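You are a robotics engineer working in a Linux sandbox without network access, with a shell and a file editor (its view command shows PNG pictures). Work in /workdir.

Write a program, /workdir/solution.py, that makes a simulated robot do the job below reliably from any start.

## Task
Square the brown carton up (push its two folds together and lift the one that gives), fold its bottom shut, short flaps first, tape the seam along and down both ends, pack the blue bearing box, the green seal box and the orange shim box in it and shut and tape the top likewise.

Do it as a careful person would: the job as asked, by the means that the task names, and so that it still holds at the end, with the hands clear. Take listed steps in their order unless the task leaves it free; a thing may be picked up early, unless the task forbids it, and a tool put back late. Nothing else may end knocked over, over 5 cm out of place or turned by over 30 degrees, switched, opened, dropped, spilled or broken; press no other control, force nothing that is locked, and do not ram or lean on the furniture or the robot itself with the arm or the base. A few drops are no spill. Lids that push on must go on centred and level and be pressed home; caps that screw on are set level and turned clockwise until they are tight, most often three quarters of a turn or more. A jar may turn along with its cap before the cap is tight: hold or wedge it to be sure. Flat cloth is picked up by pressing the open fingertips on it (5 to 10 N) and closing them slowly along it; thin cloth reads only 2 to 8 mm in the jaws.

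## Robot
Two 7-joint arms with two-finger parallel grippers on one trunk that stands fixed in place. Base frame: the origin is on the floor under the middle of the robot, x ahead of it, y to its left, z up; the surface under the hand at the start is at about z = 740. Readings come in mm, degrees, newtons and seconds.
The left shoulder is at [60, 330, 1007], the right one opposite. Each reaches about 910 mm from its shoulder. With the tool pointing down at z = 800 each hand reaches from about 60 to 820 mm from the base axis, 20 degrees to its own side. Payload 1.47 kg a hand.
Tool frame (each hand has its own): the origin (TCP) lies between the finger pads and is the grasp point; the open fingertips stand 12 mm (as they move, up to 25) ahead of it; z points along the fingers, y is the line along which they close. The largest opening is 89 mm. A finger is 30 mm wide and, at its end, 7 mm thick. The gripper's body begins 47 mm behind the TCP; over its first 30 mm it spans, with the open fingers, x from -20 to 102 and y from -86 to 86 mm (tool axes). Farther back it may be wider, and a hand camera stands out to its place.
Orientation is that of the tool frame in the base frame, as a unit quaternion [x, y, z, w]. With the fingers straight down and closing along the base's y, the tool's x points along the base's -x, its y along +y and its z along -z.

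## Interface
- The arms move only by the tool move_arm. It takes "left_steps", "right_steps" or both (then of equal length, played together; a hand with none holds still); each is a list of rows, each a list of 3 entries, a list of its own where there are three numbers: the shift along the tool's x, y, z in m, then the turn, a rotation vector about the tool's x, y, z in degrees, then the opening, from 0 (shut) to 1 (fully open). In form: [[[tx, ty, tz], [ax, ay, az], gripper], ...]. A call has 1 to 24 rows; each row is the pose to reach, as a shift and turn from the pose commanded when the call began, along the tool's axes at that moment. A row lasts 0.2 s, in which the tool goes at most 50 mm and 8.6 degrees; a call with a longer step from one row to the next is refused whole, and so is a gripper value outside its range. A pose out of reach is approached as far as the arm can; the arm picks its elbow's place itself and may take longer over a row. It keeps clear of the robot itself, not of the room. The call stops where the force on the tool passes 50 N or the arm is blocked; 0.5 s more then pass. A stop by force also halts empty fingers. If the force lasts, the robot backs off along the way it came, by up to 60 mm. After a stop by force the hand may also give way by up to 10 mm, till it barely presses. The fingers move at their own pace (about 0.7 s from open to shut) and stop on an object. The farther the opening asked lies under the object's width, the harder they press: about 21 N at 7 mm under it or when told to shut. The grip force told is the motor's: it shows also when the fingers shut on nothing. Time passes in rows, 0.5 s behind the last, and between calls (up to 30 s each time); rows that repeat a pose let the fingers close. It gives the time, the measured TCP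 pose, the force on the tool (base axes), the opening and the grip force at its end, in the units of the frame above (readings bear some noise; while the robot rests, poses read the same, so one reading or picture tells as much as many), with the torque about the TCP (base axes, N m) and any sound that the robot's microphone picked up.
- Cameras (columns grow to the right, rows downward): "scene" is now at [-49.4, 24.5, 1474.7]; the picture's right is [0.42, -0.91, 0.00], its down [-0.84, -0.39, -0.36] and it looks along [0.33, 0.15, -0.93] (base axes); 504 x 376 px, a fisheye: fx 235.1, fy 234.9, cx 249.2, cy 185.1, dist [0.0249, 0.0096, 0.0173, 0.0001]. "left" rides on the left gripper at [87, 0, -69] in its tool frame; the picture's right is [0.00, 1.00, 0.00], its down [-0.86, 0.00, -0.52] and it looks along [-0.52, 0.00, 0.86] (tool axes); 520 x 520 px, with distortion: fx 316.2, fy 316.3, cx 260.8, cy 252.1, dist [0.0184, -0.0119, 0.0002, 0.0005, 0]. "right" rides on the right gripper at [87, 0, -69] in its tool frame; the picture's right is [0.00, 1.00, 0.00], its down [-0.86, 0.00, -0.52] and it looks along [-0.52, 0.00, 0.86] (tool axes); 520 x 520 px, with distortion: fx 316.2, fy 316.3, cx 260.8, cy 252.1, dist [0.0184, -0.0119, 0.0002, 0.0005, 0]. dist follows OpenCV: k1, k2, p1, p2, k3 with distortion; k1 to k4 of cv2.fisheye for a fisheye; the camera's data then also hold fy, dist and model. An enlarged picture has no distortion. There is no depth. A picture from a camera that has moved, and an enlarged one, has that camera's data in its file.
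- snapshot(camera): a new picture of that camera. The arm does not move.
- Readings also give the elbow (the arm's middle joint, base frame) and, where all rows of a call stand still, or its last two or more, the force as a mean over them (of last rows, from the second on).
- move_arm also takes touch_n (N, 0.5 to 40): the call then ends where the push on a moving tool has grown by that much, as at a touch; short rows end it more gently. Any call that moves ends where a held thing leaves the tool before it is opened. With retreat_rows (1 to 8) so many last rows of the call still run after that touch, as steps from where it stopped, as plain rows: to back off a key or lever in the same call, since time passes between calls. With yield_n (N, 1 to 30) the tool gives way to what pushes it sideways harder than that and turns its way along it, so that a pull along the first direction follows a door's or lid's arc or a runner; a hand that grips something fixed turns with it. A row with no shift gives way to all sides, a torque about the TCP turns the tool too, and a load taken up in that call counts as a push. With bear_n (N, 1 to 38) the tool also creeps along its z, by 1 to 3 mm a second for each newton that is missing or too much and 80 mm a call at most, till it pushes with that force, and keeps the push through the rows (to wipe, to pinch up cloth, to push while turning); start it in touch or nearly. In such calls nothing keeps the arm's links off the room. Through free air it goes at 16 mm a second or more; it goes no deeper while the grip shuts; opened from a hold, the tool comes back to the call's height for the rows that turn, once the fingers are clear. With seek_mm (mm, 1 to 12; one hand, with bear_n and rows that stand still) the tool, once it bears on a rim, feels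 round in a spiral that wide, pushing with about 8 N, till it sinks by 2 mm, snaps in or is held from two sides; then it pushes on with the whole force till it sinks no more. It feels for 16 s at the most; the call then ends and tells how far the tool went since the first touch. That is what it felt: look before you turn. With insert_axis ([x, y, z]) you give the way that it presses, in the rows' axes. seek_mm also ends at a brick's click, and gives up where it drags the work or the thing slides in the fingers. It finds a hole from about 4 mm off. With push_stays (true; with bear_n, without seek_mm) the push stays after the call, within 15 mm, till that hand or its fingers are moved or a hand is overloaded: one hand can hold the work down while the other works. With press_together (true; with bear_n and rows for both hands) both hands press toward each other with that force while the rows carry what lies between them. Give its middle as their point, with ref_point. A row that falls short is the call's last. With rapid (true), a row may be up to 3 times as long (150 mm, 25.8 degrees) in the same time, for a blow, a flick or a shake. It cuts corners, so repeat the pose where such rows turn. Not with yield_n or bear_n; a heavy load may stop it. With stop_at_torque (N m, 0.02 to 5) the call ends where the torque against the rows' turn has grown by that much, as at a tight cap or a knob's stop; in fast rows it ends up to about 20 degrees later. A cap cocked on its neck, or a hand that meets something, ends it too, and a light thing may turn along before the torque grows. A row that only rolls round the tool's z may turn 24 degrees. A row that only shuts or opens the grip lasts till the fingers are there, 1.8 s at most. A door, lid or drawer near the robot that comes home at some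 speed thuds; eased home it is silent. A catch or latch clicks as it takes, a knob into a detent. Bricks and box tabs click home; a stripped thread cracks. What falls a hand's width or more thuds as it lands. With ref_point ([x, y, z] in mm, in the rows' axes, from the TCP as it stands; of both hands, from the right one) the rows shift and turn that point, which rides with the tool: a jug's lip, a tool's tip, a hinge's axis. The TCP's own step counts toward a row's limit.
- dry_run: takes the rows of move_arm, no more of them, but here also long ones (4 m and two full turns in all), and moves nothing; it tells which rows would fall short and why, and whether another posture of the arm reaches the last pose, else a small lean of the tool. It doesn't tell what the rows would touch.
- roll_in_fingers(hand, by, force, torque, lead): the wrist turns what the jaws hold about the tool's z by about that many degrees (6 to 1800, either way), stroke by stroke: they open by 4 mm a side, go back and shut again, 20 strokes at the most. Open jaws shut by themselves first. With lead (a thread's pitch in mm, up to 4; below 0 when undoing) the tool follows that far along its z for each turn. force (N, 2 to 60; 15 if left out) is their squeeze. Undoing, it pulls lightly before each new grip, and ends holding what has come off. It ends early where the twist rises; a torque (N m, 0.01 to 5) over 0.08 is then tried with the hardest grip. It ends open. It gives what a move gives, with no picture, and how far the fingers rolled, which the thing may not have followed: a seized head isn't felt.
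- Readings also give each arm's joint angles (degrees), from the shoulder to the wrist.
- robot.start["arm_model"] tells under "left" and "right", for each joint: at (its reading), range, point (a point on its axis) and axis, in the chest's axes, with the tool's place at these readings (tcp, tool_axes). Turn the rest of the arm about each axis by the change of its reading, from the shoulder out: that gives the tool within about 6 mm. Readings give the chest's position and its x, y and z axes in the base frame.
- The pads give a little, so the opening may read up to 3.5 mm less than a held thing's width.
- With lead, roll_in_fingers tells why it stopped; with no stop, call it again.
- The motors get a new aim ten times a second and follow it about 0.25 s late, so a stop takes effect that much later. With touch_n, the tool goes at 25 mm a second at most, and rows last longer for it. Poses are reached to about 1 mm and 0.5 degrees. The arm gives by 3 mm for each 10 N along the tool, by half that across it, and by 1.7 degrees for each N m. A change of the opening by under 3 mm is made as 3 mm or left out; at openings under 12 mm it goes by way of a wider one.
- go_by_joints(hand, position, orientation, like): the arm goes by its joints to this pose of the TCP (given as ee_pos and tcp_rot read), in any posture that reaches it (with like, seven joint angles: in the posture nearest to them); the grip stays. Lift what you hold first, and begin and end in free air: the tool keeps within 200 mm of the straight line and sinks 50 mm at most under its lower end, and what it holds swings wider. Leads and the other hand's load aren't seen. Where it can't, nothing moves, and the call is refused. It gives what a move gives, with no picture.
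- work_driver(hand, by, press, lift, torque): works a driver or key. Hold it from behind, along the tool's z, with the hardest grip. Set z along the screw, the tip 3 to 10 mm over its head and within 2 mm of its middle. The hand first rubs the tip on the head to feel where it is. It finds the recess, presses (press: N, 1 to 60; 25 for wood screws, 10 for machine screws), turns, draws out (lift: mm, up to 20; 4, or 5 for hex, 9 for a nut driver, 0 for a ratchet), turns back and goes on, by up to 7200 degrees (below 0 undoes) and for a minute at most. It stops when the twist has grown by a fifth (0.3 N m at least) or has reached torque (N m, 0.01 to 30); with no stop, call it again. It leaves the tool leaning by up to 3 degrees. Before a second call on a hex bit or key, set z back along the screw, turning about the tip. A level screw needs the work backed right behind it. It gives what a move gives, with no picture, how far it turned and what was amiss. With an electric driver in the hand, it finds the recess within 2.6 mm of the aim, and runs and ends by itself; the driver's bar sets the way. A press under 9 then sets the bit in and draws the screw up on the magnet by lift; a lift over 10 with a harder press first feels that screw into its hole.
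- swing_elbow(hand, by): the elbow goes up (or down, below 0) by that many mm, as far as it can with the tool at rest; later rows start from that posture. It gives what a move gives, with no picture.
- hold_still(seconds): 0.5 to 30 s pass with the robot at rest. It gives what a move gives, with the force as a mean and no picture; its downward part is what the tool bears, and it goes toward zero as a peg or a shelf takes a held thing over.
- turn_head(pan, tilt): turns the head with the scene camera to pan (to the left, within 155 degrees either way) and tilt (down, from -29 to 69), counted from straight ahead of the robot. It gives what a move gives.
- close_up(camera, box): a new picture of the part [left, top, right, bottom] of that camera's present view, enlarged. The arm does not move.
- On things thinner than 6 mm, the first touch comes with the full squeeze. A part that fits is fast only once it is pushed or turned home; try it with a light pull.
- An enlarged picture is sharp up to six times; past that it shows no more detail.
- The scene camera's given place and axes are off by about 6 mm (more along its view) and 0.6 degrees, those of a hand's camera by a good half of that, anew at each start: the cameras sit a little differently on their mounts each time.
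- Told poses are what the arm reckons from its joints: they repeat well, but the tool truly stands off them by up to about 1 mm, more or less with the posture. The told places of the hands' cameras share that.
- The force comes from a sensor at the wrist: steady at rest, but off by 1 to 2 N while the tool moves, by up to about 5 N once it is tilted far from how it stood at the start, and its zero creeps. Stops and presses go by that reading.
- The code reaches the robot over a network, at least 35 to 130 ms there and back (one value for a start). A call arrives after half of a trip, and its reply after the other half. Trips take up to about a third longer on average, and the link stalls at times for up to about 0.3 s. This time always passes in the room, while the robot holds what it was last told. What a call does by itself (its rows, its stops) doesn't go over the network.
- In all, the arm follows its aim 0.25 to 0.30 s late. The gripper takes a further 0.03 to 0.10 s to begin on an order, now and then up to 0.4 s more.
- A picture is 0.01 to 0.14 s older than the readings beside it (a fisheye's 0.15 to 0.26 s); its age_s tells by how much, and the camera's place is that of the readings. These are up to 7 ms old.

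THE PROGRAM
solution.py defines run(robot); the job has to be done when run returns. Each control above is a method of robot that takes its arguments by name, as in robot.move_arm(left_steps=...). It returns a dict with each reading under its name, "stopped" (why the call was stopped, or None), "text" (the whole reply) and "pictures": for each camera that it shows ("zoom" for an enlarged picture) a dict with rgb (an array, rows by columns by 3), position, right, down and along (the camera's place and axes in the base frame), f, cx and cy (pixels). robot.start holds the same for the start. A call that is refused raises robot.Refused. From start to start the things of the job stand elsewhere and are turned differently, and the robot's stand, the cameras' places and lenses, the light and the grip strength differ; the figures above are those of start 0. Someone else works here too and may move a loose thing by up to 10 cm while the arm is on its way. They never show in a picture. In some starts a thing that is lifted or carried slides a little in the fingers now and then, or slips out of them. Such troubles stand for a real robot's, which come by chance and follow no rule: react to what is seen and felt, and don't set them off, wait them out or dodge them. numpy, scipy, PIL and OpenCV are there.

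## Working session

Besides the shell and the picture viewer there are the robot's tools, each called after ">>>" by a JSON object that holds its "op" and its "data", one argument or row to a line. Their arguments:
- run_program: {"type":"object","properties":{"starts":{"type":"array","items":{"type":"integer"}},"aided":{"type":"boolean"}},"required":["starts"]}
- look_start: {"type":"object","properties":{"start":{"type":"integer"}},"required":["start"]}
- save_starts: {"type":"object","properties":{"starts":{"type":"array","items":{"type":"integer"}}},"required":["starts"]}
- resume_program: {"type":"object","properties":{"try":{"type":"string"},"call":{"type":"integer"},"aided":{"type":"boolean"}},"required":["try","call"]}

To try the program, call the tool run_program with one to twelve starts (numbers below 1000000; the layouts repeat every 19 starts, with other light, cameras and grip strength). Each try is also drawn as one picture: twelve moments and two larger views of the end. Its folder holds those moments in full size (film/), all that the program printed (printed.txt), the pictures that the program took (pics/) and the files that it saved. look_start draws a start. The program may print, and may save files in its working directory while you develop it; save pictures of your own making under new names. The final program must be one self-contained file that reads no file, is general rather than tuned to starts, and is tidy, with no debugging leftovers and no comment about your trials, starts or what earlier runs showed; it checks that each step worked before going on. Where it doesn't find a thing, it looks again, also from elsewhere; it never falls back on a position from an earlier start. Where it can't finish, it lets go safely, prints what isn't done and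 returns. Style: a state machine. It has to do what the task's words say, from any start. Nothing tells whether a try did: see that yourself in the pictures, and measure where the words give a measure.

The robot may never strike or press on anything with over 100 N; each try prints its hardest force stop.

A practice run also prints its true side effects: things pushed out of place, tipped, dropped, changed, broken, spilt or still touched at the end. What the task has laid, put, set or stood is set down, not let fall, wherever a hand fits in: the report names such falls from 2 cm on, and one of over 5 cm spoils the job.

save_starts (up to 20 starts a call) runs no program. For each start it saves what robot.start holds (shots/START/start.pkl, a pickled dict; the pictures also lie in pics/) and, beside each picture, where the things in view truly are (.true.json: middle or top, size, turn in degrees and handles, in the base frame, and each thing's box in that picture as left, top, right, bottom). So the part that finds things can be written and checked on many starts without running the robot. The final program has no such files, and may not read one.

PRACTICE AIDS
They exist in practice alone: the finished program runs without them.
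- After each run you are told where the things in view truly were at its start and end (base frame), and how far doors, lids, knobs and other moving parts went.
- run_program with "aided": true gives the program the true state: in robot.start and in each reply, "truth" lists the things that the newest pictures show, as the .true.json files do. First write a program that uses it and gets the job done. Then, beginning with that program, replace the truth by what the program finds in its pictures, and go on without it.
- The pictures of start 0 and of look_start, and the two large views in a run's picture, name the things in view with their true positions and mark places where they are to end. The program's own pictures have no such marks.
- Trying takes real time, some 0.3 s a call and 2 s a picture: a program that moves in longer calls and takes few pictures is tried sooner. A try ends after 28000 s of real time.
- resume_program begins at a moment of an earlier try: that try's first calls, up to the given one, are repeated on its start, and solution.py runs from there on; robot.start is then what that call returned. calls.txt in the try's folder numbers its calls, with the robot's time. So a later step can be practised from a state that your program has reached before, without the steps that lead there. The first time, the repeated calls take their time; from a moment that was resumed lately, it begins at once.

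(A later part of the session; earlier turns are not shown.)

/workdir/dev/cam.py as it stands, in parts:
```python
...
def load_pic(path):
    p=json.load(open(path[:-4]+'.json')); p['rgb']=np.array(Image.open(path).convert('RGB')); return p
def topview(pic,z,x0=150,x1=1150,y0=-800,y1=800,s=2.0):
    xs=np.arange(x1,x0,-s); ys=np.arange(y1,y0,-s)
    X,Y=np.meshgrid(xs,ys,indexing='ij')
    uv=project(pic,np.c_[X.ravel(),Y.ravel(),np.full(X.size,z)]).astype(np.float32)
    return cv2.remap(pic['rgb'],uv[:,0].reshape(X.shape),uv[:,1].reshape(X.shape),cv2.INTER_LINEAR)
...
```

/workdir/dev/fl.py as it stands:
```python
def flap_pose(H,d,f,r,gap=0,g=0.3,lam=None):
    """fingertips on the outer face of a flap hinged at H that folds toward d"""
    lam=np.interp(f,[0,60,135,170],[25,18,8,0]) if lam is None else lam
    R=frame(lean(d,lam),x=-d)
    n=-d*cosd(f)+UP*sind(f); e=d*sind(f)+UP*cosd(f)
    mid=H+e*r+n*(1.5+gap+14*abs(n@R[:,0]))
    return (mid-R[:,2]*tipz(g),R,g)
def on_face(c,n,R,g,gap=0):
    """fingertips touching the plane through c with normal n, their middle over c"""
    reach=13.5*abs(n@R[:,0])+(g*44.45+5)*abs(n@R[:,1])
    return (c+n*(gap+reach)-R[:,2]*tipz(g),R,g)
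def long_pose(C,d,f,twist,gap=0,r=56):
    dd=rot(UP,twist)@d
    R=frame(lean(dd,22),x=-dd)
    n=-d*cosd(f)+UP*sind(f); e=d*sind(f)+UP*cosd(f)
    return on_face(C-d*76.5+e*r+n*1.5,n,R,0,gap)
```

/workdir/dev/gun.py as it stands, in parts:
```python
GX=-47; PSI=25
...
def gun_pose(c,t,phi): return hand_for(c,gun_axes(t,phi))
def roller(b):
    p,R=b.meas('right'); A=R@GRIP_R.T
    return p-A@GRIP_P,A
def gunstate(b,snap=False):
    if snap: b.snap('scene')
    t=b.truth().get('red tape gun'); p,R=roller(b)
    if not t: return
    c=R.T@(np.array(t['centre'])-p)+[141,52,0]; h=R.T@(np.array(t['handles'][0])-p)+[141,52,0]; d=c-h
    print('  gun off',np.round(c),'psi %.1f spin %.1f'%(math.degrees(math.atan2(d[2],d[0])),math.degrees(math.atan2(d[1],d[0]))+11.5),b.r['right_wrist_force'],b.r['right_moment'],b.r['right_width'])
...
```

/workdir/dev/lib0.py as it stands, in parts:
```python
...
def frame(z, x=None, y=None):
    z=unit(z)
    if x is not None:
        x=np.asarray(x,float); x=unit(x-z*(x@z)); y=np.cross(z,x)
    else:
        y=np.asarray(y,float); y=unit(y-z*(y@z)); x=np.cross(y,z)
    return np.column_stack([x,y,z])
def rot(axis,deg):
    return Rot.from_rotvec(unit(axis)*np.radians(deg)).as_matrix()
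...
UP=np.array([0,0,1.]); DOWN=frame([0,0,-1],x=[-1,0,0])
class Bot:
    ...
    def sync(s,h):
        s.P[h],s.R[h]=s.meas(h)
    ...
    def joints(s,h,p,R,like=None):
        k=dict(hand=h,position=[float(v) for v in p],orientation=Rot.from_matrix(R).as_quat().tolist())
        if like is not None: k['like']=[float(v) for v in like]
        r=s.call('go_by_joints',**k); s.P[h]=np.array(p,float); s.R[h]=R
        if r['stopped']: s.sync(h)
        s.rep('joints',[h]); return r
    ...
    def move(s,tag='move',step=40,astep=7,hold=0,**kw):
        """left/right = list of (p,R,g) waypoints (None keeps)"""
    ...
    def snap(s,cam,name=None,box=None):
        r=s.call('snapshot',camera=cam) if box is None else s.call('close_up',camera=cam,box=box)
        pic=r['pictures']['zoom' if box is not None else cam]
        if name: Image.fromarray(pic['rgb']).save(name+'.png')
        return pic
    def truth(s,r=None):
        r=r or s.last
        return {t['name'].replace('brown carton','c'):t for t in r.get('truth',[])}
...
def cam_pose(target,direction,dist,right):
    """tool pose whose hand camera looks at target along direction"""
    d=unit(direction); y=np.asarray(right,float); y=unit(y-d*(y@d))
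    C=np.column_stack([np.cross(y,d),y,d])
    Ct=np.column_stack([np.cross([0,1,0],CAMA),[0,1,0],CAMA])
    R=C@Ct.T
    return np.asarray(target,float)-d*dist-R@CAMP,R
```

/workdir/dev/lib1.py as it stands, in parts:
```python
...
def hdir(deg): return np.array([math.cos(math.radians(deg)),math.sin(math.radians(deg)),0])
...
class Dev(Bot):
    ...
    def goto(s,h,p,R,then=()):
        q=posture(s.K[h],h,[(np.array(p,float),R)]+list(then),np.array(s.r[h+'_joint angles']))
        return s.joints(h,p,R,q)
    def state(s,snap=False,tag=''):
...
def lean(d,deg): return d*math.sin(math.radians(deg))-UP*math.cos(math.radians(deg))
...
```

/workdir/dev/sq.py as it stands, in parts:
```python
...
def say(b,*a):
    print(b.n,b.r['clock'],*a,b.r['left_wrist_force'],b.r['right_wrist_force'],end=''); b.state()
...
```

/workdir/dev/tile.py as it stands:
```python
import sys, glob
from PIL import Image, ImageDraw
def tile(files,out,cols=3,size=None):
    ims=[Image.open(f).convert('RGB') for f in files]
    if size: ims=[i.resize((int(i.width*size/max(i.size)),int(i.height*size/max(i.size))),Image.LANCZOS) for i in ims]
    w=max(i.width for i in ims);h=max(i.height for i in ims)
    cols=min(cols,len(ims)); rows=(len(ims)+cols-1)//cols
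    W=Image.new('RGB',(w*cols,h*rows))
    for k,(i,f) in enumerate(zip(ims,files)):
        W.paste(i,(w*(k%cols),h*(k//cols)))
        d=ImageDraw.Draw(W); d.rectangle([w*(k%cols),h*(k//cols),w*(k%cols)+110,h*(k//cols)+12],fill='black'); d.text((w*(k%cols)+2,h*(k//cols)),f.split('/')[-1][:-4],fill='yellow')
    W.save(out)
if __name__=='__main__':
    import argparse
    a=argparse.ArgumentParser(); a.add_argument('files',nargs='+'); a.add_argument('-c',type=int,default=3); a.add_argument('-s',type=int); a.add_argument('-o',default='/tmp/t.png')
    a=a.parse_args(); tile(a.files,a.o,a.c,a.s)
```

View /tmp/t.png

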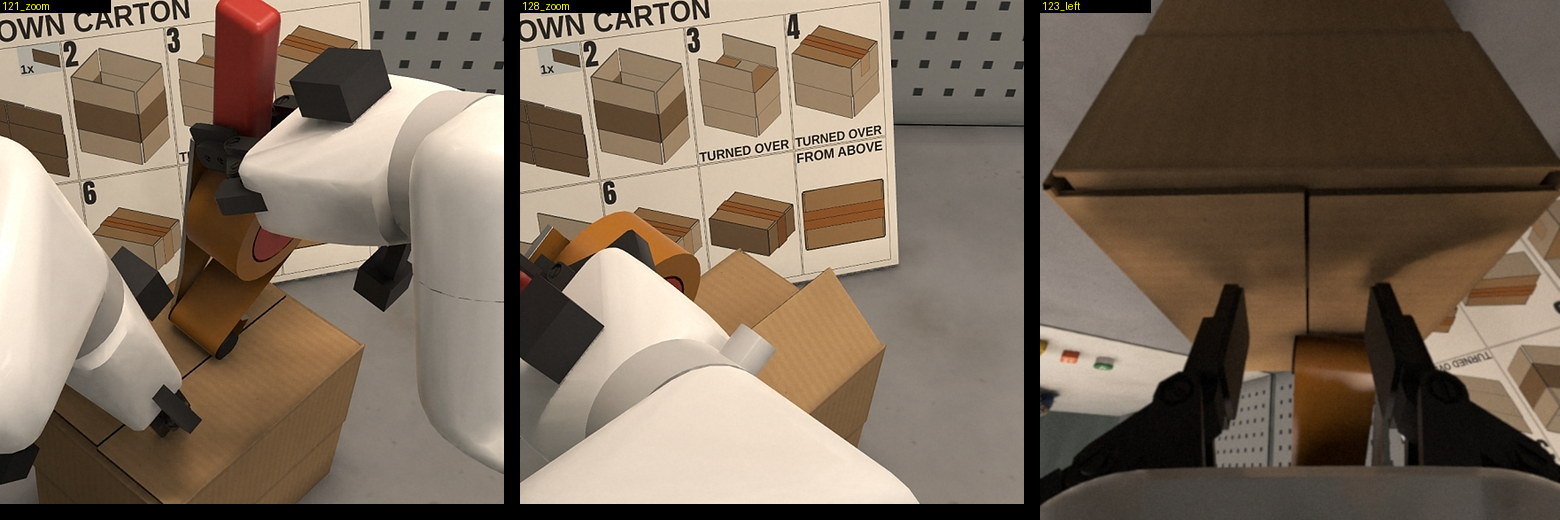

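```bash
cd /workdir/dev; cat >> gun.py <<'E'
def regrip(b):
    global GRIP_P,GRIP_R
    b.snap('scene'); t=b.truth()['red tape gun']; p,R=roller(b)
    c=R.T@(np.array(t['centre'])-p); h=R.T@(np.array(t['handles'][0])-p); d=c-h
    Q=rot([0,1,0],math.degrees(math.atan2(d[2],d[0]))); piv=np.array([GX-141,-33,0.])
    GRIP_R=Q@GRIP_R; GRIP_P=piv+Q@(GRIP_P-piv)
    gunstate(b)
def taper(b,C,t):
    def go(*seq,**k):
        r=b.move(right=[gun_pose(C+t*x+UP*z,t,phi) for x,z,phi in seq],**k)
        c=roller(b)[0]-C; F=b.r['right_wrist_force']
        print(b.n,seq[-1],np.round([c@t,c[2]],1),np.round([F@t,F[2]],1),end=''); b.state()
        return 'rip' in r['text']
    return go
E
cat > e2.py <<'E'
def run(robot):
    b=Dev(robot); b.quiet=True; b.holding=True
    t=hdir(136); C=np.array([490,-40,914.]); regrip(b); go=taper(b,C,t)
    for x in(-123,-121,-119,-117,-115):
        go((-132,-55,-10),step=10,hold=2)
        go((x,-55,-10),step=3,hold=3)
        if go((x,-20,-10),step=5,hold=2): break
        go((-132,-20,-10),step=10)
    go((x,-2,-10),step=5,hold=2)
    go((-119,8,-5),(-115,14,0),(-105,14,5),step=3,hold=2)
    go((-100,9,10),step=3,hold=2)
    go((-60,9,10),(-20,9,10),step=5,hold=2); gunstate(b)
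    b.snap('scene',box=[215,105,325,215]);b.snap('left')
E
./mk.sh lib0.py kin.py cam.py model.py lib1.py sq.py fl.py gun.py e2.py; sed -n 74,80p ../runs/023_start14/calls.txt
```

```text
74 168.2 s move_arm
75 171.4 s move_arm
76 171.5 s snapshot
77 174.1 s move_arm
78 174.1 s snapshot
79 175.9 s move_arm
80 177.9 s move_arm
```

>>> {"op": "resume_program", "data": {
  "try": "023_start14",
  "call": 78,
  "aided": true
}}

```text
start 14: the program ran to its end; ended at 196 s after 11 calls; force stops 0; side effects: sp carton back bottom is still touched; sp carton front bottom is still touched; sp gun is still touched; picture: runs/024_start14/film.png
truly, at the start (base frame, mm): brown carton middle [520.0, -17.0, 742.0], turned -88.0 degrees; blue bearing box middle [411.0, 273.0, 758.0], turned 81.0 degrees; brown carton inside top [478.0, -19.0, 818.0], turned -88.0 degrees; green seal box middle [598.0, 271.0, 750.0], turned 84.0 degrees; orange shim box middle [378.0, 175.0, 752.0], turned 175.0 degrees; brown carton back wall middle [526.0, -167.0, 751.0], turned to 178.0 degrees (shut 90.0, open 0.0); brown carton back top flap middle [612.0, -164.0, 751.0], turned to 0.0 degrees (shut 90.0, open 0.0); brown carton back bottom flap middle [440.0, -171.0, 751.0], turned to 0.0 degrees (shut 90.0, open 0.0); brown carton front top flap middle [606.0, -14.0, 742.0], turned to 0.0 degrees (shut 90.0, open 0.0); brown carton left wall middle [518.0, 18.0, 748.0], turned to 2.0 degrees (shut 90.0, open 0.0); brown carton front bottom flap middle [433.0, -21.0, 742.0], turned to 0.0 degrees (shut 90.0, open 0.0); brown carton left top flap middle [601.0, 21.0, 748.0], turned to 0.0 degrees (shut 90.0, open 0.0); brown carton left bottom flap middle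 [436.0, 14.0, 748.0], turned to 0.0 degrees (shut 90.0, open 0.0); carton leaflet middle [822.0, -24.0, 873.0], turned -75.0 degrees; red tape gun middle [534.0, -492.0, 769.0], turned 1.0 degrees
truly, at the end (base frame, mm): brown carton middle [437.0, -94.0, 864.0], turned -44.0 degrees; blue bearing box middle [411.0, 273.0, 758.0], turned 81.0 degrees; brown carton inside top [490.0, -39.0, 906.0], turned -44.0 degrees; green seal box middle [598.0, 271.0, 750.0], turned 84.0 degrees; orange shim box middle [378.0, 175.0, 752.0], turned 175.0 degrees; brown carton left bottom flap middle [438.0, 11.0, 907.0], turned to 91.1 degrees (shut 90.0, open 0.0); brown carton front bottom flap middle [463.0, -67.0, 912.0], turned to 90.4 degrees (shut 90.0, open 0.0); red tape gun middle [522.0, -75.0, 1074.0], turned -43.0 degrees; brown carton back bottom flap middle [519.0, -12.0, 912.0], turned to 90.4 degrees (shut 90.0, open 0.0); brown carton left wall middle [411.0, 39.0, 864.0], turned to 89.1 degrees (shut 90.0, open 0.0); brown carton back wall middle [545.0, 15.0, 864.0], turned to 90.9 degrees (shut 90.0, open 0.0); brown carton right bottom flap middle [544.0, -91.0, 907.0], turned to 91.6 degrees (shut 90.0, open 0.0); brown carton left top flap middle [411.0, 38.0, 781.0], turned to -0.0 degrees (shut 90.0, open 0.0); brown carton front top flap middle [437.0, -94.0, 778.0], turned to 0.8 degrees (shut 90.0, open 0.0); brown carton right wall middle [571.0, -117.0, 864.0], turned to 89.1 degrees (shut 90.0, open 0.0); carton leaflet middle [822.0, -24.0, 873.0], turned -75.0 degrees
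truly, parts that move: brown carton back wall turns from 90 (shut) to 0 (open) degrees: 178 at the start, 89.5 to 178 on the way, 90.9 at the end; brown carton back top flap turns from 90 (shut) to 0 (open) degrees: 0 at the start, 0 to 1.3 on the way, 1.3 at the end; brown carton back bottom flap turns from 90 (shut) to 0 (open) degrees: 0 at the start, 0 to 90.4 on the way, 90.4 at the end; brown carton front top flap turns from 90 (shut) to 0 (open) degrees: 0 at the start, 0 to 0.9 on the way, 0.8 at the end; brown carton left wall turns from 90 (shut) to 0 (open) degrees: 2 at the start, 2 to 90.5 on the way, 89.1 at the end; brown carton front bottom flap turns from 90 (shut) to 0 (open) degrees: 0 at the start, 0 to 90.4 on the way, 90.4 at the end; brown carton left top flap turns from 90 (shut) to 0 (open) degrees: 0 at the start, 0 to 0 on the way, -0 at the end; brown carton left bottom flap turns from 90 (shut) to 0 (open) degrees: 0 at the start, 0 to 91.1 on the way, 91.1 at the end
  gun off [ 3.  1. -2.] psi -0.0 spin 1.4 [0.4, -0.1, -3.5] [-0.04, 0.18, 0.0] 22.0
2 (-132, -55, -10) [-132.2  -53.8] [-0.9 -3.9]   bB=90 fB=90 lB=91 lw=89 rB=92 c=([437, -94, 864], -44.0, 90)
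3 (-123, -55, -10) [-126.2  -55. ] [-2.8 -3.2]   
4 (-123, -20, -10) [-125.3  -19.9] [-2.6 -3.3]   
5 (-123, -2, -10) [-125.4   -2.1] [-2.1 -3.8]   
7 (-105, 14, 5) [-105.3   15.2] [-0.8 -2.4]   
      heard: rip
8 (-100, 9, 10) [-101.5   14.8] [-1.5  4.9]   
      heard: rip, rip
9 (-20, 9, 10) [-21.8  14.7] [-1.5  4.7]   
  gun off [ 2.  1. -2.] psi 0.1 spin 0.6 [1.2, -0.9, 4.7] [0.01, 0.07, 0.05] 22.0
```

```bash
cd /workdir; python3 dev/tile.py $(ls runs/024_start14/pics/*_zoom.png | tail -1) $(ls runs/024_start14/pics/*_left.png | tail -1) -c 3
```

```text
(no output)
```

View /tmp/t.png

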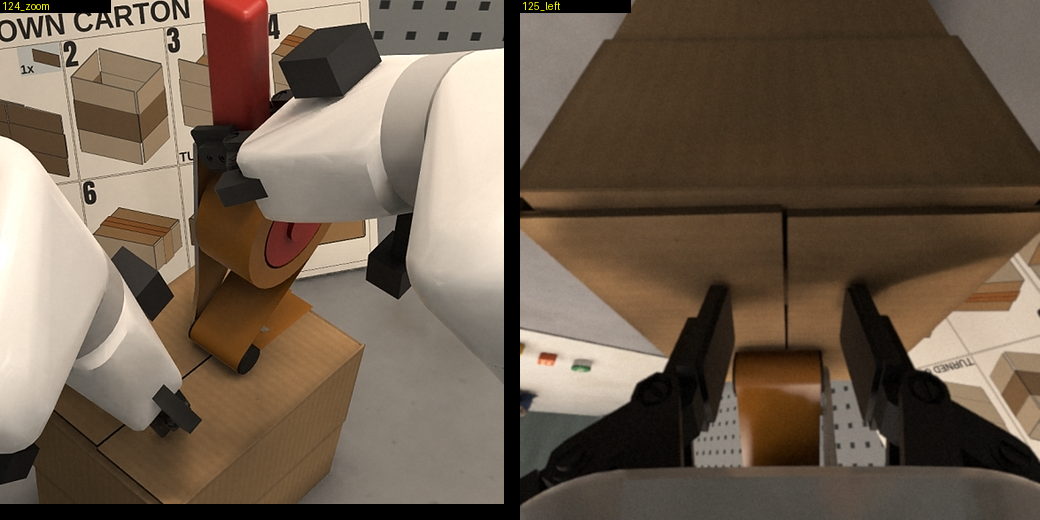

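```bash
cd /workdir/dev; sed -i "s/return 'rip' in r\['text'\]/return 'heard: rip' in r['text']/" gun.py; sed -i 's/(-123,-121,-119,-117,-115)/(-121.5,-120,-118.5,-117,-115.5,-114)/; s/    go((x,-2,-10),step=5,hold=2)/    print([k for k in b.last if "ft_" not in k and "ht_" not in k]); go((x,-2,-10),step=5,hold=2)/' e2.py; ./mk.sh lib0.py kin.py cam.py model.py lib1.py sq.py fl.py gun.py e2.py
```

```text
(no output)
```

>>> {"op": "resume_program", "data": {
  "try": "023_start14",
  "call": 78,
  "aided": true
}}

```text
start 14: the program ran to its end; ended at 225 s after 27 calls; force stops 0; side effects: sp carton back bottom is still touched; sp carton front bottom is still touched; sp gun is still touched; picture: runs/025_start14/film.png
truly, at the start (base frame, mm): brown carton middle [520.0, -17.0, 742.0], turned -88.0 degrees; blue bearing box middle [411.0, 273.0, 758.0], turned 81.0 degrees; brown carton inside top [478.0, -19.0, 818.0], turned -88.0 degrees; green seal box middle [598.0, 271.0, 750.0], turned 84.0 degrees; orange shim box middle [378.0, 175.0, 752.0], turned 175.0 degrees; brown carton back wall middle [526.0, -167.0, 751.0], turned to 178.0 degrees (shut 90.0, open 0.0); brown carton back top flap middle [612.0, -164.0, 751.0], turned to 0.0 degrees (shut 90.0, open 0.0); brown carton back bottom flap middle [440.0, -171.0, 751.0], turned to 0.0 degrees (shut 90.0, open 0.0); brown carton front top flap middle [606.0, -14.0, 742.0], turned to 0.0 degrees (shut 90.0, open 0.0); brown carton left wall middle [518.0, 18.0, 748.0], turned to 2.0 degrees (shut 90.0, open 0.0); brown carton front bottom flap middle [433.0, -21.0, 742.0], turned to 0.0 degrees (shut 90.0, open 0.0); brown carton left top flap middle [601.0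, 21.0, 748.0], turned to 0.0 degrees (shut 90.0, open 0.0); brown carton left bottom flap middle [436.0, 14.0, 748.0], turned to 0.0 degrees (shut 90.0, open 0.0); carton leaflet middle [822.0, -24.0, 873.0], turned -75.0 degrees; red tape gun middle [534.0, -492.0, 769.0], turned 1.0 degrees
truly, at the end (base frame, mm): brown carton middle [437.0, -93.0, 864.0], turned -44.0 degrees; blue bearing box middle [411.0, 273.0, 758.0], turned 81.0 degrees; brown carton inside top [490.0, -38.0, 906.0], turned -44.0 degrees; green seal box middle [598.0, 271.0, 750.0], turned 84.0 degrees; orange shim box middle [378.0, 175.0, 752.0], turned 175.0 degrees; brown carton left bottom flap middle [438.0, 12.0, 908.0], turned to 90.9 degrees (shut 90.0, open 0.0); brown carton front bottom flap middle [463.0, -66.0, 912.0], turned to 90.4 degrees (shut 90.0, open 0.0); red tape gun middle [522.0, -75.0, 1074.0], turned -43.0 degrees; brown carton back bottom flap middle [519.0, -12.0, 912.0], turned to 90.4 degrees (shut 90.0, open 0.0); brown carton left wall middle [411.0, 39.0, 864.0], turned to 89.1 degrees (shut 90.0, open 0.0); brown carton back wall middle [545.0, 16.0, 864.0], turned to 90.9 degrees (shut 90.0, open 0.0); brown carton right bottom flap middle [545.0, -90.0, 907.0], turned to 91.5 degrees (shut 90.0, open 0.0); brown carton left top flap middle [411.0, 39.0, 781.0], turned to -0.0 degrees (shut 90.0, open 0.0); brown carton front top flap middle [437.0, -93.0, 778.0], turned to 0.8 degrees (shut 90.0, open 0.0); brown carton right wall middle [572.0, -117.0, 864.0], turned to 89.1 degrees (shut 90.0, open 0.0); carton leaflet middle [822.0, -24.0, 873.0], turned -75.0 degrees
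truly, parts that move: brown carton back wall turns from 90 (shut) to 0 (open) degrees: 178 at the start, 90.8 to 178 on the way, 90.9 at the end; brown carton back top flap turns from 90 (shut) to 0 (open) degrees: 0 at the start, 0 to 0 on the way, 0 at the end; brown carton back bottom flap turns from 90 (shut) to 0 (open) degrees: 0 at the start, 0 to 90.4 on the way, 90.4 at the end; brown carton front top flap turns from 90 (shut) to 0 (open) degrees: 0 at the start, 0 to 0.8 on the way, 0.8 at the end; brown carton left wall turns from 90 (shut) to 0 (open) degrees: 2 at the start, 2 to 89.2 on the way, 89.1 at the end; brown carton front bottom flap turns from 90 (shut) to 0 (open) degrees: 0 at the start, 0 to 90.4 on the way, 90.4 at the end; brown carton left top flap turns from 90 (shut) to 0 (open) degrees: 0 at the start, 0 to 0 on the way, -0 at the end; brown carton left bottom flap turns from 90 (shut) to 0 (open) degrees: 0 at the start, 0 to 90.9 on the way, 90.9 at the end
  gun off [ 3.  1. -2.] psi -0.0 spin 1.4 [0.4, -0.1, -3.5] [-0.04, 0.18, 0.0] 22.0
2 (-132, -55, -10) [-132.2  -53.8] [-0.9 -3.9]   bB=90 fB=90 lB=91 lw=89 rB=92 c=([437, -94, 864], -44.0, 90)
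3 (-121.5, -55, -10) [-125.6  -54.8] [-2.8 -3.2]   
4 (-121.5, -20, -10) [-124.8  -20.5] [-3.2 -3.8]   
5 (-132, -20, -10) [-131.   -19.5] [-0.4 -3.6]   
6 (-132, -55, -10) [-131.6  -54.2] [-0.2 -3.8]   
7 (-120, -55, -10) [-124.4  -54.6] [-3.6 -3.5]   
8 (-120, -20, -10) [-124.3  -20.4] [-3.  -4.2]   
9 (-132, -20, -10) [-131.   -19.7] [-0.6 -4. ]   
10 (-132, -55, -10) [-131.7  -54.9] [-0.2 -3.9]   
11 (-118.5, -55, -10) [-124.2  -54.6] [-4.  -4.1]   
12 (-118.5, -20, -10) [-123.6  -20. ] [-4. -4.]   
13 (-132, -20, -10) [-131.  -20.] [-0.7 -4. ]   
14 (-132, -55, -10) [-131.2  -54.3] [-0.7 -3.7]   
15 (-117, -55, -10) [-123.9  -54.6] [-4.7 -3.2]   
16 (-117, -20, -10) [-123.5  -20.3] [-4.2 -4. ]   
17 (-132, -20, -10) [-131.2  -19.6] [-0.7 -3.6]   
18 (-132, -55, -10) [-131.5  -54. ] [-0.4 -3.5]   
19 (-115.5, -55, -10) [-123.2  -54.8] [-5.1 -3.5]   
      heard: rip
20 (-115.5, -20, -10) [-123.3  -20.8] [-5. -4.]   
['stopped', 'text', 'clock', "right joints allow a turn about the tool's z of", 'chest position', 'chest axes', 'head pan, tilt', 'heard', 'truth', 'pictures']
      heard: rip
21 (-115.5, -2, -10) [-122.9   -2.7] [-4.7 -4.2]   c=([437, -93, 864], -44.0, 90)
23 (-105, 14, 5) [-104.1   15.6] [-1.1  0. ]   c=([437, -94, 864], -44.0, 90)
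      heard: rip
24 (-100, 9, 10) [-102.2   15.1] [-1.4  6.3]   
      heard: rip, rip
25 (-20, 9, 10) [-22.  15.] [-1.4  5.5]   c=([437, -93, 864], -44.0, 90)
  gun off [ 3.  1. -3.] psi 0.1 spin 0.6 [1.1, -0.9, 5.5] [-0.13, 0.08, 0.02] 22.0
```

```bash
cd /workdir/dev; cat > e2.py <<'E'
def run(robot):
    b=Dev(robot); b.quiet=True; b.holding=True
    t=hdir(136); C=np.array([490,-39,914.]); regrip(b); go=taper(b,C,t); s=np.cross(-UP,t)
    b.P['right'],b.R['right']=gun_pose(C-t*22+UP*15,t,10)
    b.sync('right')
    b.move(left=[(b.P['left']+UP*15,)],step=3,hold=3); say(b,'let go')
    R=frame(lean(-s,25),x=s); park=on_face(C+s*170,UP,R,0.55,90)
    b.move(left=[(b.P['left']+UP*50,),park]); say(b,'away'); joints(b)
    go((40,9,15),(100,9,40),step=6,hold=2)
    go((110,10,55),step=4,astep=3,hold=2); joints(b)
    b.move(left=[on_face(C+s*40+t*20,UP,R,0.55,30)]); b.move(left=[on_face(C+s*40+t*20,UP,R,0.55,-6)],step=4,hold=2); say(b,'hold'); joints(b)
    b.snap('scene',box=[180,105,320,245]); b.snap('left')
    go((120,8,57),(124,2,60),(122,-6,60),step=3,hold=2)
    go((118,-12,60),step=3,hold=2)
    go((118,-60,60),step=5,hold=2); joints(b); gunstate(b)
    for phi in(52,46,40,34,28):
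        go((121,-60,phi),astep=2,hold=2)
    b.snap('scene',box=[180,105,320,245])
    go((150,-60,28),step=4,hold=2); gunstate(b)
    b.snap('scene',box=[180,105,320,245])
E
./mk.sh lib0.py kin.py cam.py model.py lib1.py sq.py fl.py gun.py e2.py
```

```text
(no output)
```

>>> {"op": "resume_program", "data": {
  "try": "025_start14",
  "call": 105,
  "aided": true
}}

```text
start 14: the program ran to its end; ended at 266 s after 21 calls; force stops 0; side effects: sp carton back bottom is still touched; sp gun is still touched; picture: runs/026_start14/film.png
truly, at the start (base frame, mm): brown carton middle [520.0, -17.0, 742.0], turned -88.0 degrees; blue bearing box middle [411.0, 273.0, 758.0], turned 81.0 degrees; brown carton inside top [478.0, -19.0, 818.0], turned -88.0 degrees; green seal box middle [598.0, 271.0, 750.0], turned 84.0 degrees; orange shim box middle [378.0, 175.0, 752.0], turned 175.0 degrees; brown carton back wall middle [526.0, -167.0, 751.0], turned to 178.0 degrees (shut 90.0, open 0.0); brown carton back top flap middle [612.0, -164.0, 751.0], turned to 0.0 degrees (shut 90.0, open 0.0); brown carton back bottom flap middle [440.0, -171.0, 751.0], turned to 0.0 degrees (shut 90.0, open 0.0); brown carton front top flap middle [606.0, -14.0, 742.0], turned to 0.0 degrees (shut 90.0, open 0.0); brown carton left wall middle [518.0, 18.0, 748.0], turned to 2.0 degrees (shut 90.0, open 0.0); brown carton front bottom flap middle [433.0, -21.0, 742.0], turned to 0.0 degrees (shut 90.0, open 0.0); brown carton left top flap middle [601.0, 21.0, 748.0], turned to 0.0 degrees (shut 90.0, open 0.0); brown carton left bottom flap middle [436.0, 14.0, 748.0], turned to 0.0 degrees (shut 90.0, open 0.0); carton leaflet middle [822.0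, -24.0, 873.0], turned -75.0 degrees; red tape gun middle [534.0, -492.0, 769.0], turned 1.0 degrees
truly, at the end (base frame, mm): brown carton middle [442.0, -97.0, 864.0], turned -44.0 degrees; blue bearing box middle [411.0, 273.0, 758.0], turned 81.0 degrees; brown carton inside top [494.0, -41.0, 906.0], turned -44.0 degrees; green seal box middle [598.0, 271.0, 750.0], turned 84.0 degrees; orange shim box middle [378.0, 175.0, 752.0], turned 175.0 degrees; brown carton back bottom flap middle [523.0, -14.0, 912.0], turned to 90.4 degrees (shut 90.0, open 0.0); brown carton left bottom flap middle [442.0, 9.0, 907.0], turned to 91.0 degrees (shut 90.0, open 0.0); red tape gun middle [365.0, 76.0, 1000.0], turned -48.0 degrees; brown carton back wall middle [549.0, 13.0, 864.0], turned to 90.9 degrees (shut 90.0, open 0.0); brown carton front bottom flap middle [468.0, -69.0, 912.0], turned to 90.3 degrees (shut 90.0, open 0.0); brown carton right bottom flap middle [549.0, -92.0, 907.0], turned to 91.5 degrees (shut 90.0, open 0.0); brown carton left wall middle [414.0, 35.0, 864.0], turned to 89.1 degrees (shut 90.0, open 0.0); brown carton right wall middle [576.0, -119.0, 864.0], turned to 89.1 degrees (shut 90.0, open 0.0); brown carton back top flap middle [548.0, 12.0, 778.0], turned to 1.6 degrees (shut 90.0, open 0.0); brown carton left top flap middle [414.0, 35.0, 781.0], turned to -0.0 degrees (shut 90.0, open 0.0); brown carton front top flap middle [442.0, -97.0, 778.0], turned to 0.3 degrees (shut 90.0, open 0.0)
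truly, parts that move: brown carton back wall turns from 90 (shut) to 0 (open) degrees: 178 at the start, 90.8 to 178 on the way, 90.9 at the end; brown carton back top flap turns from 90 (shut) to 0 (open) degrees: 0 at the start, 0 to 1.6 on the way, 1.6 at the end; brown carton back bottom flap turns from 90 (shut) to 0 (open) degrees: 0 at the start, 0 to 90.4 on the way, 90.4 at the end; brown carton front top flap turns from 90 (shut) to 0 (open) degrees: 0 at the start, 0 to 0.9 on the way, 0.3 at the end; brown carton left wall turns from 90 (shut) to 0 (open) degrees: 2 at the start, 2 to 89.2 on the way, 89.1 at the end; brown carton front bottom flap turns from 90 (shut) to 0 (open) degrees: 0 at the start, 0 to 90.4 on the way, 90.3 at the end; brown carton left top flap turns from 90 (shut) to 0 (open) degrees: 0 at the start, 0 to 0 on the way, -0 at the end; brown carton left bottom flap turns from 90 (shut) to 0 (open) degrees: 0 at the start, 0 to 91 on the way, 91 at the end
  gun off [ 3.  1. -2.] psi 0.0 spin 0.6 [1.0, -0.6, 5.3] [-0.14, 0.05, -0.02] 22.0
2 227.5 let go [0.6, 0.2, -0.5] [1.2, -0.4, 5.4]   bB=90 fB=90 lB=91 lw=89 rB=92 c=([437, -94, 864], -44.0, 90)
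3 231.3 away [-0.9, 0.3, 0.0] [0.9, -0.4, 4.9]   
  left [-7. 45. 43. 53. -5. 98. 74.] [298.0, 321.8, 1185.0]
  right [ 27. -22.   9. 139.  59.   7. 110.] [0.0, -350.8, 1298.1]
      heard: rip, rip, rip
      heard: rip, rip
5 (100, 9, 40) [97.3 10.6] [-1.4  4.4]   c=([437, -93, 864], -44.0, 90)
      heard: rip
6 (110, 10, 55) [109.4   9.3] [-1.3  2.1]   
  left [-7. 45. 43. 53. -5. 98. 74.] [298.0, 321.8, 1185.9]
  right [-15. -72.  82. 140.  39.  11. 156.] [-193.9, -209.0, 1103.0]
8 248.9 hold [-4.3, 2.8, 18.5] [1.0, -0.5, 2.3]   c=([437, -94, 864], -44.0, 90)
  left [-14.  32.  51.  94.   1.  70.  79.] [245.8, 335.1, 1239.0]
  right [-15. -72.  82. 140.  39.  11. 156.] [-193.9, -209.0, 1103.0]
11 (122, -6, 60) [126.9 -10.1] [ 2.1 -2.8]   
      right hand out of reach, approached as far as the arm can: row 2 (row 2: the arm would meet the robot's body; short by 5.0 mm and 0.0 degrees)
12 (118, -12, 60) [126.9 -10.1] [ 1.9 -2.8]   
      right hand out of reach, approached as far as the arm can: row 1 (row 1: the arm would meet the robot's body; short by 5.0 mm and 0.0 degrees)
13 (118, -60, 60) [126.9 -10.1] [ 2.  -2.7]   
  left [-14.  32.  51.  94.   1.  70.  79.] [245.8, 335.1, 1239.0]
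  right [-14. -72.  85. 140.  19.  10. 174.] [-197.0, -211.9, 1101.1]
  gun off [ 2.  1. -4.] psi -2.0 spin 0.9 [-1.2, 1.7, -2.7] [0.41, 0.65, 0.01] 22.0
      heard: rip
14 (121, -60, 52) [124.8 -61. ] [ 4.  -3.6]   c=([438, -94, 864], -44.0, 90)
15 (121, -60, 46) [123.8 -61.3] [ 3.3 -4.2]   
      heard: snap
16 (121, -60, 40) [124.2 -59.5] [ 5.2 -2.2]   c=([438, -95, 864], -44.0, 90)
17 (121, -60, 34) [127.2 -57.1] [7.6 0.7]   c=([440, -96, 864], -44.0, 90)
18 (121, -60, 28) [131.5 -54.9] [11.   4.7]   bT=2 c=([442, -97, 864], -44.0, 90)
20 (150, -60, 28) [147.3 -59. ] [-0.8 -3.6]   
  gun off [ 3.  2. -4.] psi -1.8 spin 2.0 [0.7, -0.4, -3.6] [0.18, 0.31, 0.04] 22.4
```

```bash
cd /workdir/dev; cat > e2.py <<'E'
def run(robot):
    b=Dev(robot); b.quiet=True; b.holding=True
    t=hdir(136); C=np.array([494,-41,914.]); s=np.cross(-UP,t)
    b.move(left=[(b.P['left']+UP*30,),(b.P['left']+[30,200,80],)])
    b.move(right=[gun_pose(C+t*160+UP*60,t,20),gun_pose(C+UP*70,t,0),gun_pose(np.array([490,-330,960]),hdir(180),0)]); joints(b)
    b.snap('scene',box=[215,115,325,225]); b.snap('right')
    p,R=cam_pose(C+t*113-UP*25,-t*0.8-UP*0.6,230,-s)
    b.goto('left',p+UP*60,R); b.move(left=[(p,R)],hold=2); joints(b)
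    b.snap('left',box=[130,120,390,380])
E
./mk.sh lib0.py kin.py cam.py model.py lib1.py sq.py fl.py gun.py e2.py
```

```text
(no output)
```

>>> {"op": "resume_program", "data": {
  "try": "026_start14",
  "call": 126,
  "aided": true
}}

```text
start 14: the program crashed; ended at 273 s after 5 calls; force stops 0; side effects: sp gun is still touched; picture: runs/027_start14/film.png
truly, at the start (base frame, mm): brown carton middle [520.0, -17.0, 742.0], turned -88.0 degrees; blue bearing box middle [411.0, 273.0, 758.0], turned 81.0 degrees; brown carton inside top [478.0, -19.0, 818.0], turned -88.0 degrees; green seal box middle [598.0, 271.0, 750.0], turned 84.0 degrees; orange shim box middle [378.0, 175.0, 752.0], turned 175.0 degrees; brown carton back wall middle [526.0, -167.0, 751.0], turned to 178.0 degrees (shut 90.0, open 0.0); brown carton back top flap middle [612.0, -164.0, 751.0], turned to 0.0 degrees (shut 90.0, open 0.0); brown carton back bottom flap middle [440.0, -171.0, 751.0], turned to 0.0 degrees (shut 90.0, open 0.0); brown carton front top flap middle [606.0, -14.0, 742.0], turned to 0.0 degrees (shut 90.0, open 0.0); brown carton left wall middle [518.0, 18.0, 748.0], turned to 2.0 degrees (shut 90.0, open 0.0); brown carton front bottom flap middle [433.0, -21.0, 742.0], turned to 0.0 degrees (shut 90.0, open 0.0); brown carton left top flap middle [601.0, 21.0, 748.0], turned to 0.0 degrees (shut 90.0, open 0.0); brown carton left bottom flap middle [436.0, 14.0, 748.0], turned to 0.0 degrees (shut 90.0, open 0.0); carton leaflet middle [822.0, -24.0, 873.0], turned -75.0 degrees; red tape gun middle [534.0, -492.0, 769.0], turned 1.0 degrees
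truly, at the end (base frame, mm): brown carton middle [439.0, -95.0, 864.0], turned -43.0 degrees; blue bearing box middle [411.0, 273.0, 758.0], turned 81.0 degrees; brown carton inside top [491.0, -39.0, 906.0], turned -43.0 degrees; green seal box middle [598.0, 271.0, 750.0], turned 84.0 degrees; orange shim box middle [378.0, 175.0, 752.0], turned 175.0 degrees; red tape gun middle [542.0, -328.0, 1098.0], turned 92.0 degrees; brown carton back bottom flap middle [520.0, -12.0, 912.0], turned to 90.4 degrees (shut 90.0, open 0.0); brown carton back wall middle [546.0, 15.0, 864.0], turned to 90.9 degrees (shut 90.0, open 0.0); brown carton left bottom flap middle [438.0, 11.0, 908.0], turned to 91.0 degrees (shut 90.0, open 0.0); brown carton left wall middle [411.0, 37.0, 864.0], turned to 89.1 degrees (shut 90.0, open 0.0); brown carton front bottom flap middle [465.0, -67.0, 912.0], turned to 90.3 degrees (shut 90.0, open 0.0); brown carton right bottom flap middle [546.0, -90.0, 907.0], turned to 91.5 degrees (shut 90.0, open 0.0); brown carton left top flap middle [411.0, 37.0, 782.0], turned to -0.0 degrees (shut 90.0, open 0.0); brown carton right wall middle [574.0, -116.0, 864.0], turned to 89.1 degrees (shut 90.0, open 0.0); brown carton front top flap middle [439.0, -94.0, 778.0], turned to 0.3 degrees (shut 90.0, open 0.0); carton leaflet middle [822.0, -24.0, 873.0], turned -75.0 degrees
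truly, parts that move: brown carton back wall turns from 90 (shut) to 0 (open) degrees: 178 at the start, 90.9 to 178 on the way, 90.9 at the end; brown carton back top flap turns from 90 (shut) to 0 (open) degrees: 0 at the start, 0 to 0 on the way, 0 at the end; brown carton back bottom flap turns from 90 (shut) to 0 (open) degrees: 0 at the start, 0 to 90.4 on the way, 90.4 at the end; brown carton front top flap turns from 90 (shut) to 0 (open) degrees: 0 at the start, 0 to 0.9 on the way, 0.3 at the end; brown carton left wall turns from 90 (shut) to 0 (open) degrees: 2 at the start, 2 to 89.1 on the way, 89.1 at the end; brown carton front bottom flap turns from 90 (shut) to 0 (open) degrees: 0 at the start, 0 to 90.4 on the way, 90.3 at the end; brown carton left top flap turns from 90 (shut) to 0 (open) degrees: 0 at the start, 0 to 0 on the way, -0 at the end; brown carton left bottom flap turns from 90 (shut) to 0 (open) degrees: 0 at the start, 0 to 91 on the way, 91 at the end
[1] t=268.3 move left p=[ 538.   197.3 1007.1] e=[ -3.6 -11.8 -12.6] a=0.7 F=[-0.5, -0.1, -0.4] w=52.0 row 7 (left hand): the arm was blocked (forearm on something outside)
      the left forearm leant on something, up to 29 N
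      the left forearm leant on something, up to 24 N
  left [-34.  22.  49.  91.   5.  87.  60.] [198.9, 377.0, 1265.9]
  right [ 19.  15. -55.  93.  66. 118.  60.] [171.9, -338.1, 1283.1]
Traceback (most recent call last):
  File "solution.py", line 377, in run
    b.goto('left',p+UP*60,R); b.move(left=[(p,R)],hold=2); joints(b)
    ~~~~~~^^^^^^^^^^^^^^^^^^
  File "solution.py", line 210, in goto
    return s.joints(h,p,R,q)
           ~~~~~~~~^^^^^^^^^
  File "solution.py", line 37, in joints
    r=s.call('go_by_joints',**k); s.P[h]=np.array(p,float); s.R[h]=R
  File "solution.py", line 30, in call
    r=getattr(s.robot,name)(**k); s.n+=1
Refused: it found no way there; nothing moved
```

```bash
cd /workdir; d=$(ls -d runs/* | tail -1); python3 dev/tile.py $(ls $d/pics/*_zoom.png | tail -2) $(ls $d/pics/*_right.png | tail -1) -c 3
```

```text
(no output)
```

View /tmp/t.png

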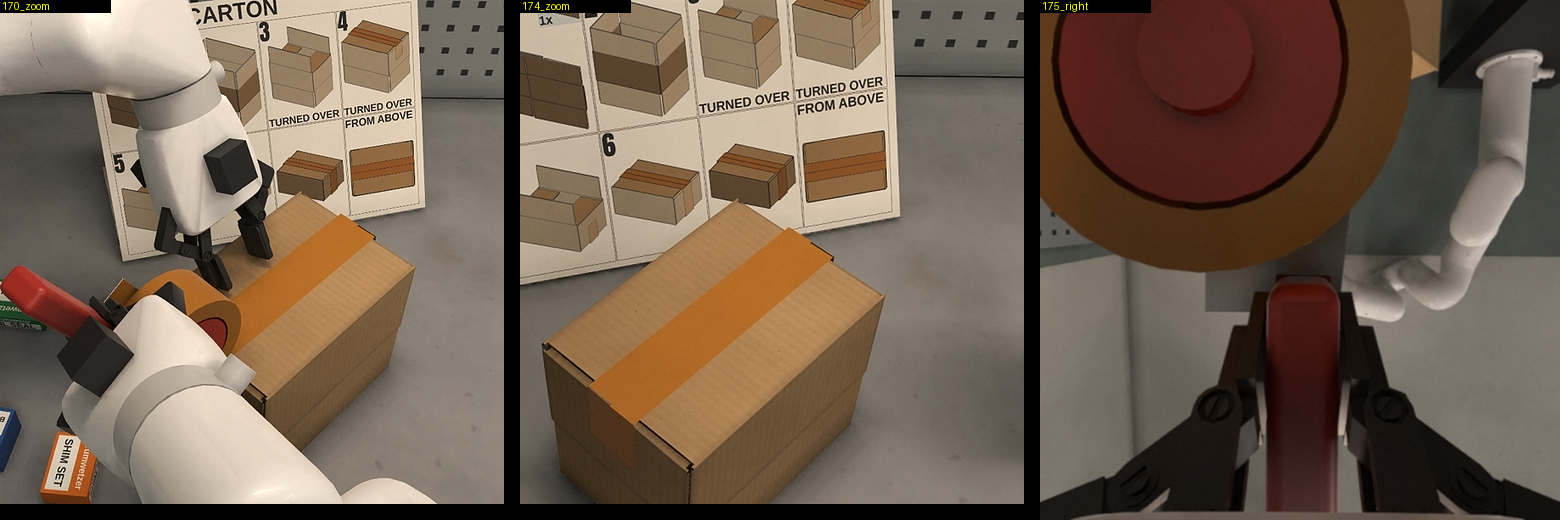

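```bash
cd /workdir/dev; cat > lay.py <<'E'
import json,glob,numpy as np,pickle
def layout(i):
    T={}
    for f in sorted(glob.glob(f'/workdir/shots/{i}/pics/*.true.json')):
        for t in json.load(open(f))['things']: T[t['name']]=t
    return T
if __name__=='__main__':
  for i in range(19):
    T=layout(i); st=pickle.load(open(f'/workdir/shots/{i}/start.pkl','rb'))
    f=lambda n:(lambda t:'%4d,%4d,%4d'%(t['centre'][0],t['centre'][1],t['yaw']) if t else '   -,   -,   -')(T.get(n))
    print('%2d'%i,'c',f('brown carton'),'|leaf',f('carton leaflet'),'|gun',f('red tape gun'),'|b',f('blue bearing box'),'|g',f('green seal box'),'|o',f('orange shim box'),np.round(st['left_elbow'][:2]))
E
python3 lay.py
cat > t.py <<'E'
exec(''.join(open(f).read() for f in 'lib0.py cam.py'.split()))
W=[]
for i in range(19):
    pic=load_pic(f'../shots/{i}/pics/000_scene.png')
    im=topview(pic,740,150,1150,-750,650,4.0).copy()
    for x in range(200,1150,100): cv2.line(im,(0,int((1150-x)/4)),(8,int((1150-x)/4)),(255,255,0))
    cv2.circle(im,(int((650+60)/4),int((1150-500)/4)),34,(0,255,0)); cv2.putText(im,str(i),(15,20),0,0.6,(255,255,0),2)
    W.append(im)
W.append(W[0]*0)
Image.fromarray(np.vstack([np.hstack(W[i:i+5]) for i in range(0,20,5)])).save('/tmp/t.png')
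E
python3 t.py
```

```text
 0 c  600, -51,-120 |leaf  903, -39, -87 |gun  505,-498,  15 |b  419, 307,-114 |g  444,  88, 119 |o  585, 159, -59 [ 62. 367.]
 1 c  505,  18,-107 |leaf    -,   -,   - |gun  583,-304,  20 |b  410, 292,  84 |g  500, 332,-115 |o  577, 206, 119 [ -4. 447.]
 2 c  496, -37,-109 |leaf  767, -61, -93 |gun  597,-416,  -2 |b  374, 179, 140 |g  487, 236,-167 |o  544, 140, 170 [ 15. 357.]
 3 c  564,   4, -98 |leaf    -,   -,   - |gun  512,-388,  34 |b  443, 229, -41 |g  569, 328,-156 |o  713, 203,-141 [ 17. 416.]
 4 c  544,  38, -91 |leaf    -,   -,   - |gun  542,-341,   6 |b  386, 246, -25 |g  575, 293,  99 |o  679, 225,-179 [ -9. 410.]
 5 c  556, -81, -66 |leaf    -,   -,   - |gun  620,-419, -11 |b  531,  98, 171 |g  635, 176, 133 |o  438, 214,  21 [  7. 361.]
 6 c  603, -71, -89 |leaf    -,   -,   - |gun  624,-440,  30 |b  460, 271,-137 |g  624, 149, 150 |o  592, 276, 139 [ 18. 352.]
 7 c  505, -75, -80 |leaf    -,   -,   - |gun    -,   -,   - |b  554, 125,   9 |g  646, 228,  81 |o  693, 128,  15 [ 71. 361.]
 8 c  628,   0,-109 |leaf    -,   -,   - |gun  642,-345,  -4 |b  638, 174,   8 |g  739, 250,  32 |o  563, 217,  98 [ 32. 402.]
 9 c  456, -63, -10 |leaf    -,   -,   - |gun  571,-485,  -1 |b  387, 248,-105 |g  553, 281,  39 |o  668, 219,  30 [ -1. 364.]
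10 c    -,   -,   - |leaf    -,   -,   - |gun  564,-451,  10 |b  468, 260, -16 |g  560, 262,  -2 |o  446, 172,-180 [ -3. 366.]
11 c  541, -38,-111 |leaf    -,   -,   - |gun    -,   -,   - |b  706, 132,-129 |g  577, 288,-122 |o  529, 139, 140 [ 13. 359.]
12 c  534, -51, -95 |leaf    -,   -,   - |gun  617,-420, -11 |b  511, 130,  89 |g  433, 217,  10 |o  718, 233,   6 [ 20. 354.]
13 c  370, -40, -67 |leaf    -,   -,   - |gun  440,-404,   5 |b  626, 182,   3 |g  427, 187, -26 |o  548,  94,  20 [ 33. 368.]
14 c  520, -17, -88 |leaf  822, -24, -75 |gun  534,-492,   1 |b  411, 273,  81 |g  598, 271,  84 |o  378, 175, 175 [ 57. 366.]
15 c  377, -39, -58 |leaf  725,-113, -90 |gun    -,   -,   - |b  345, 159,-159 |g  335, 287, -83 |o  518, 276, -87 [-31. 357.]
16 c  569, -44,-105 |leaf    -,   -,   - |gun  571,-428,  35 |b  480, 201, -86 |g  657, 290,  38 |o  753, 139, -90 [ 23. 353.]
17 c  602, -97, -73 |leaf    -,   -,   - |gun  628,-457,   0 |b  409,  40,  16 |g  515, 238,-113 |o  510, 135,-170 [ 34. 368.]
18 c  441, -46, -80 |leaf    -,   -,   - |gun    -,   -,   - |b  606, 235, 142 |g  475, 188, -46 |o  737, 124,-136 [ 75. 339.]
```

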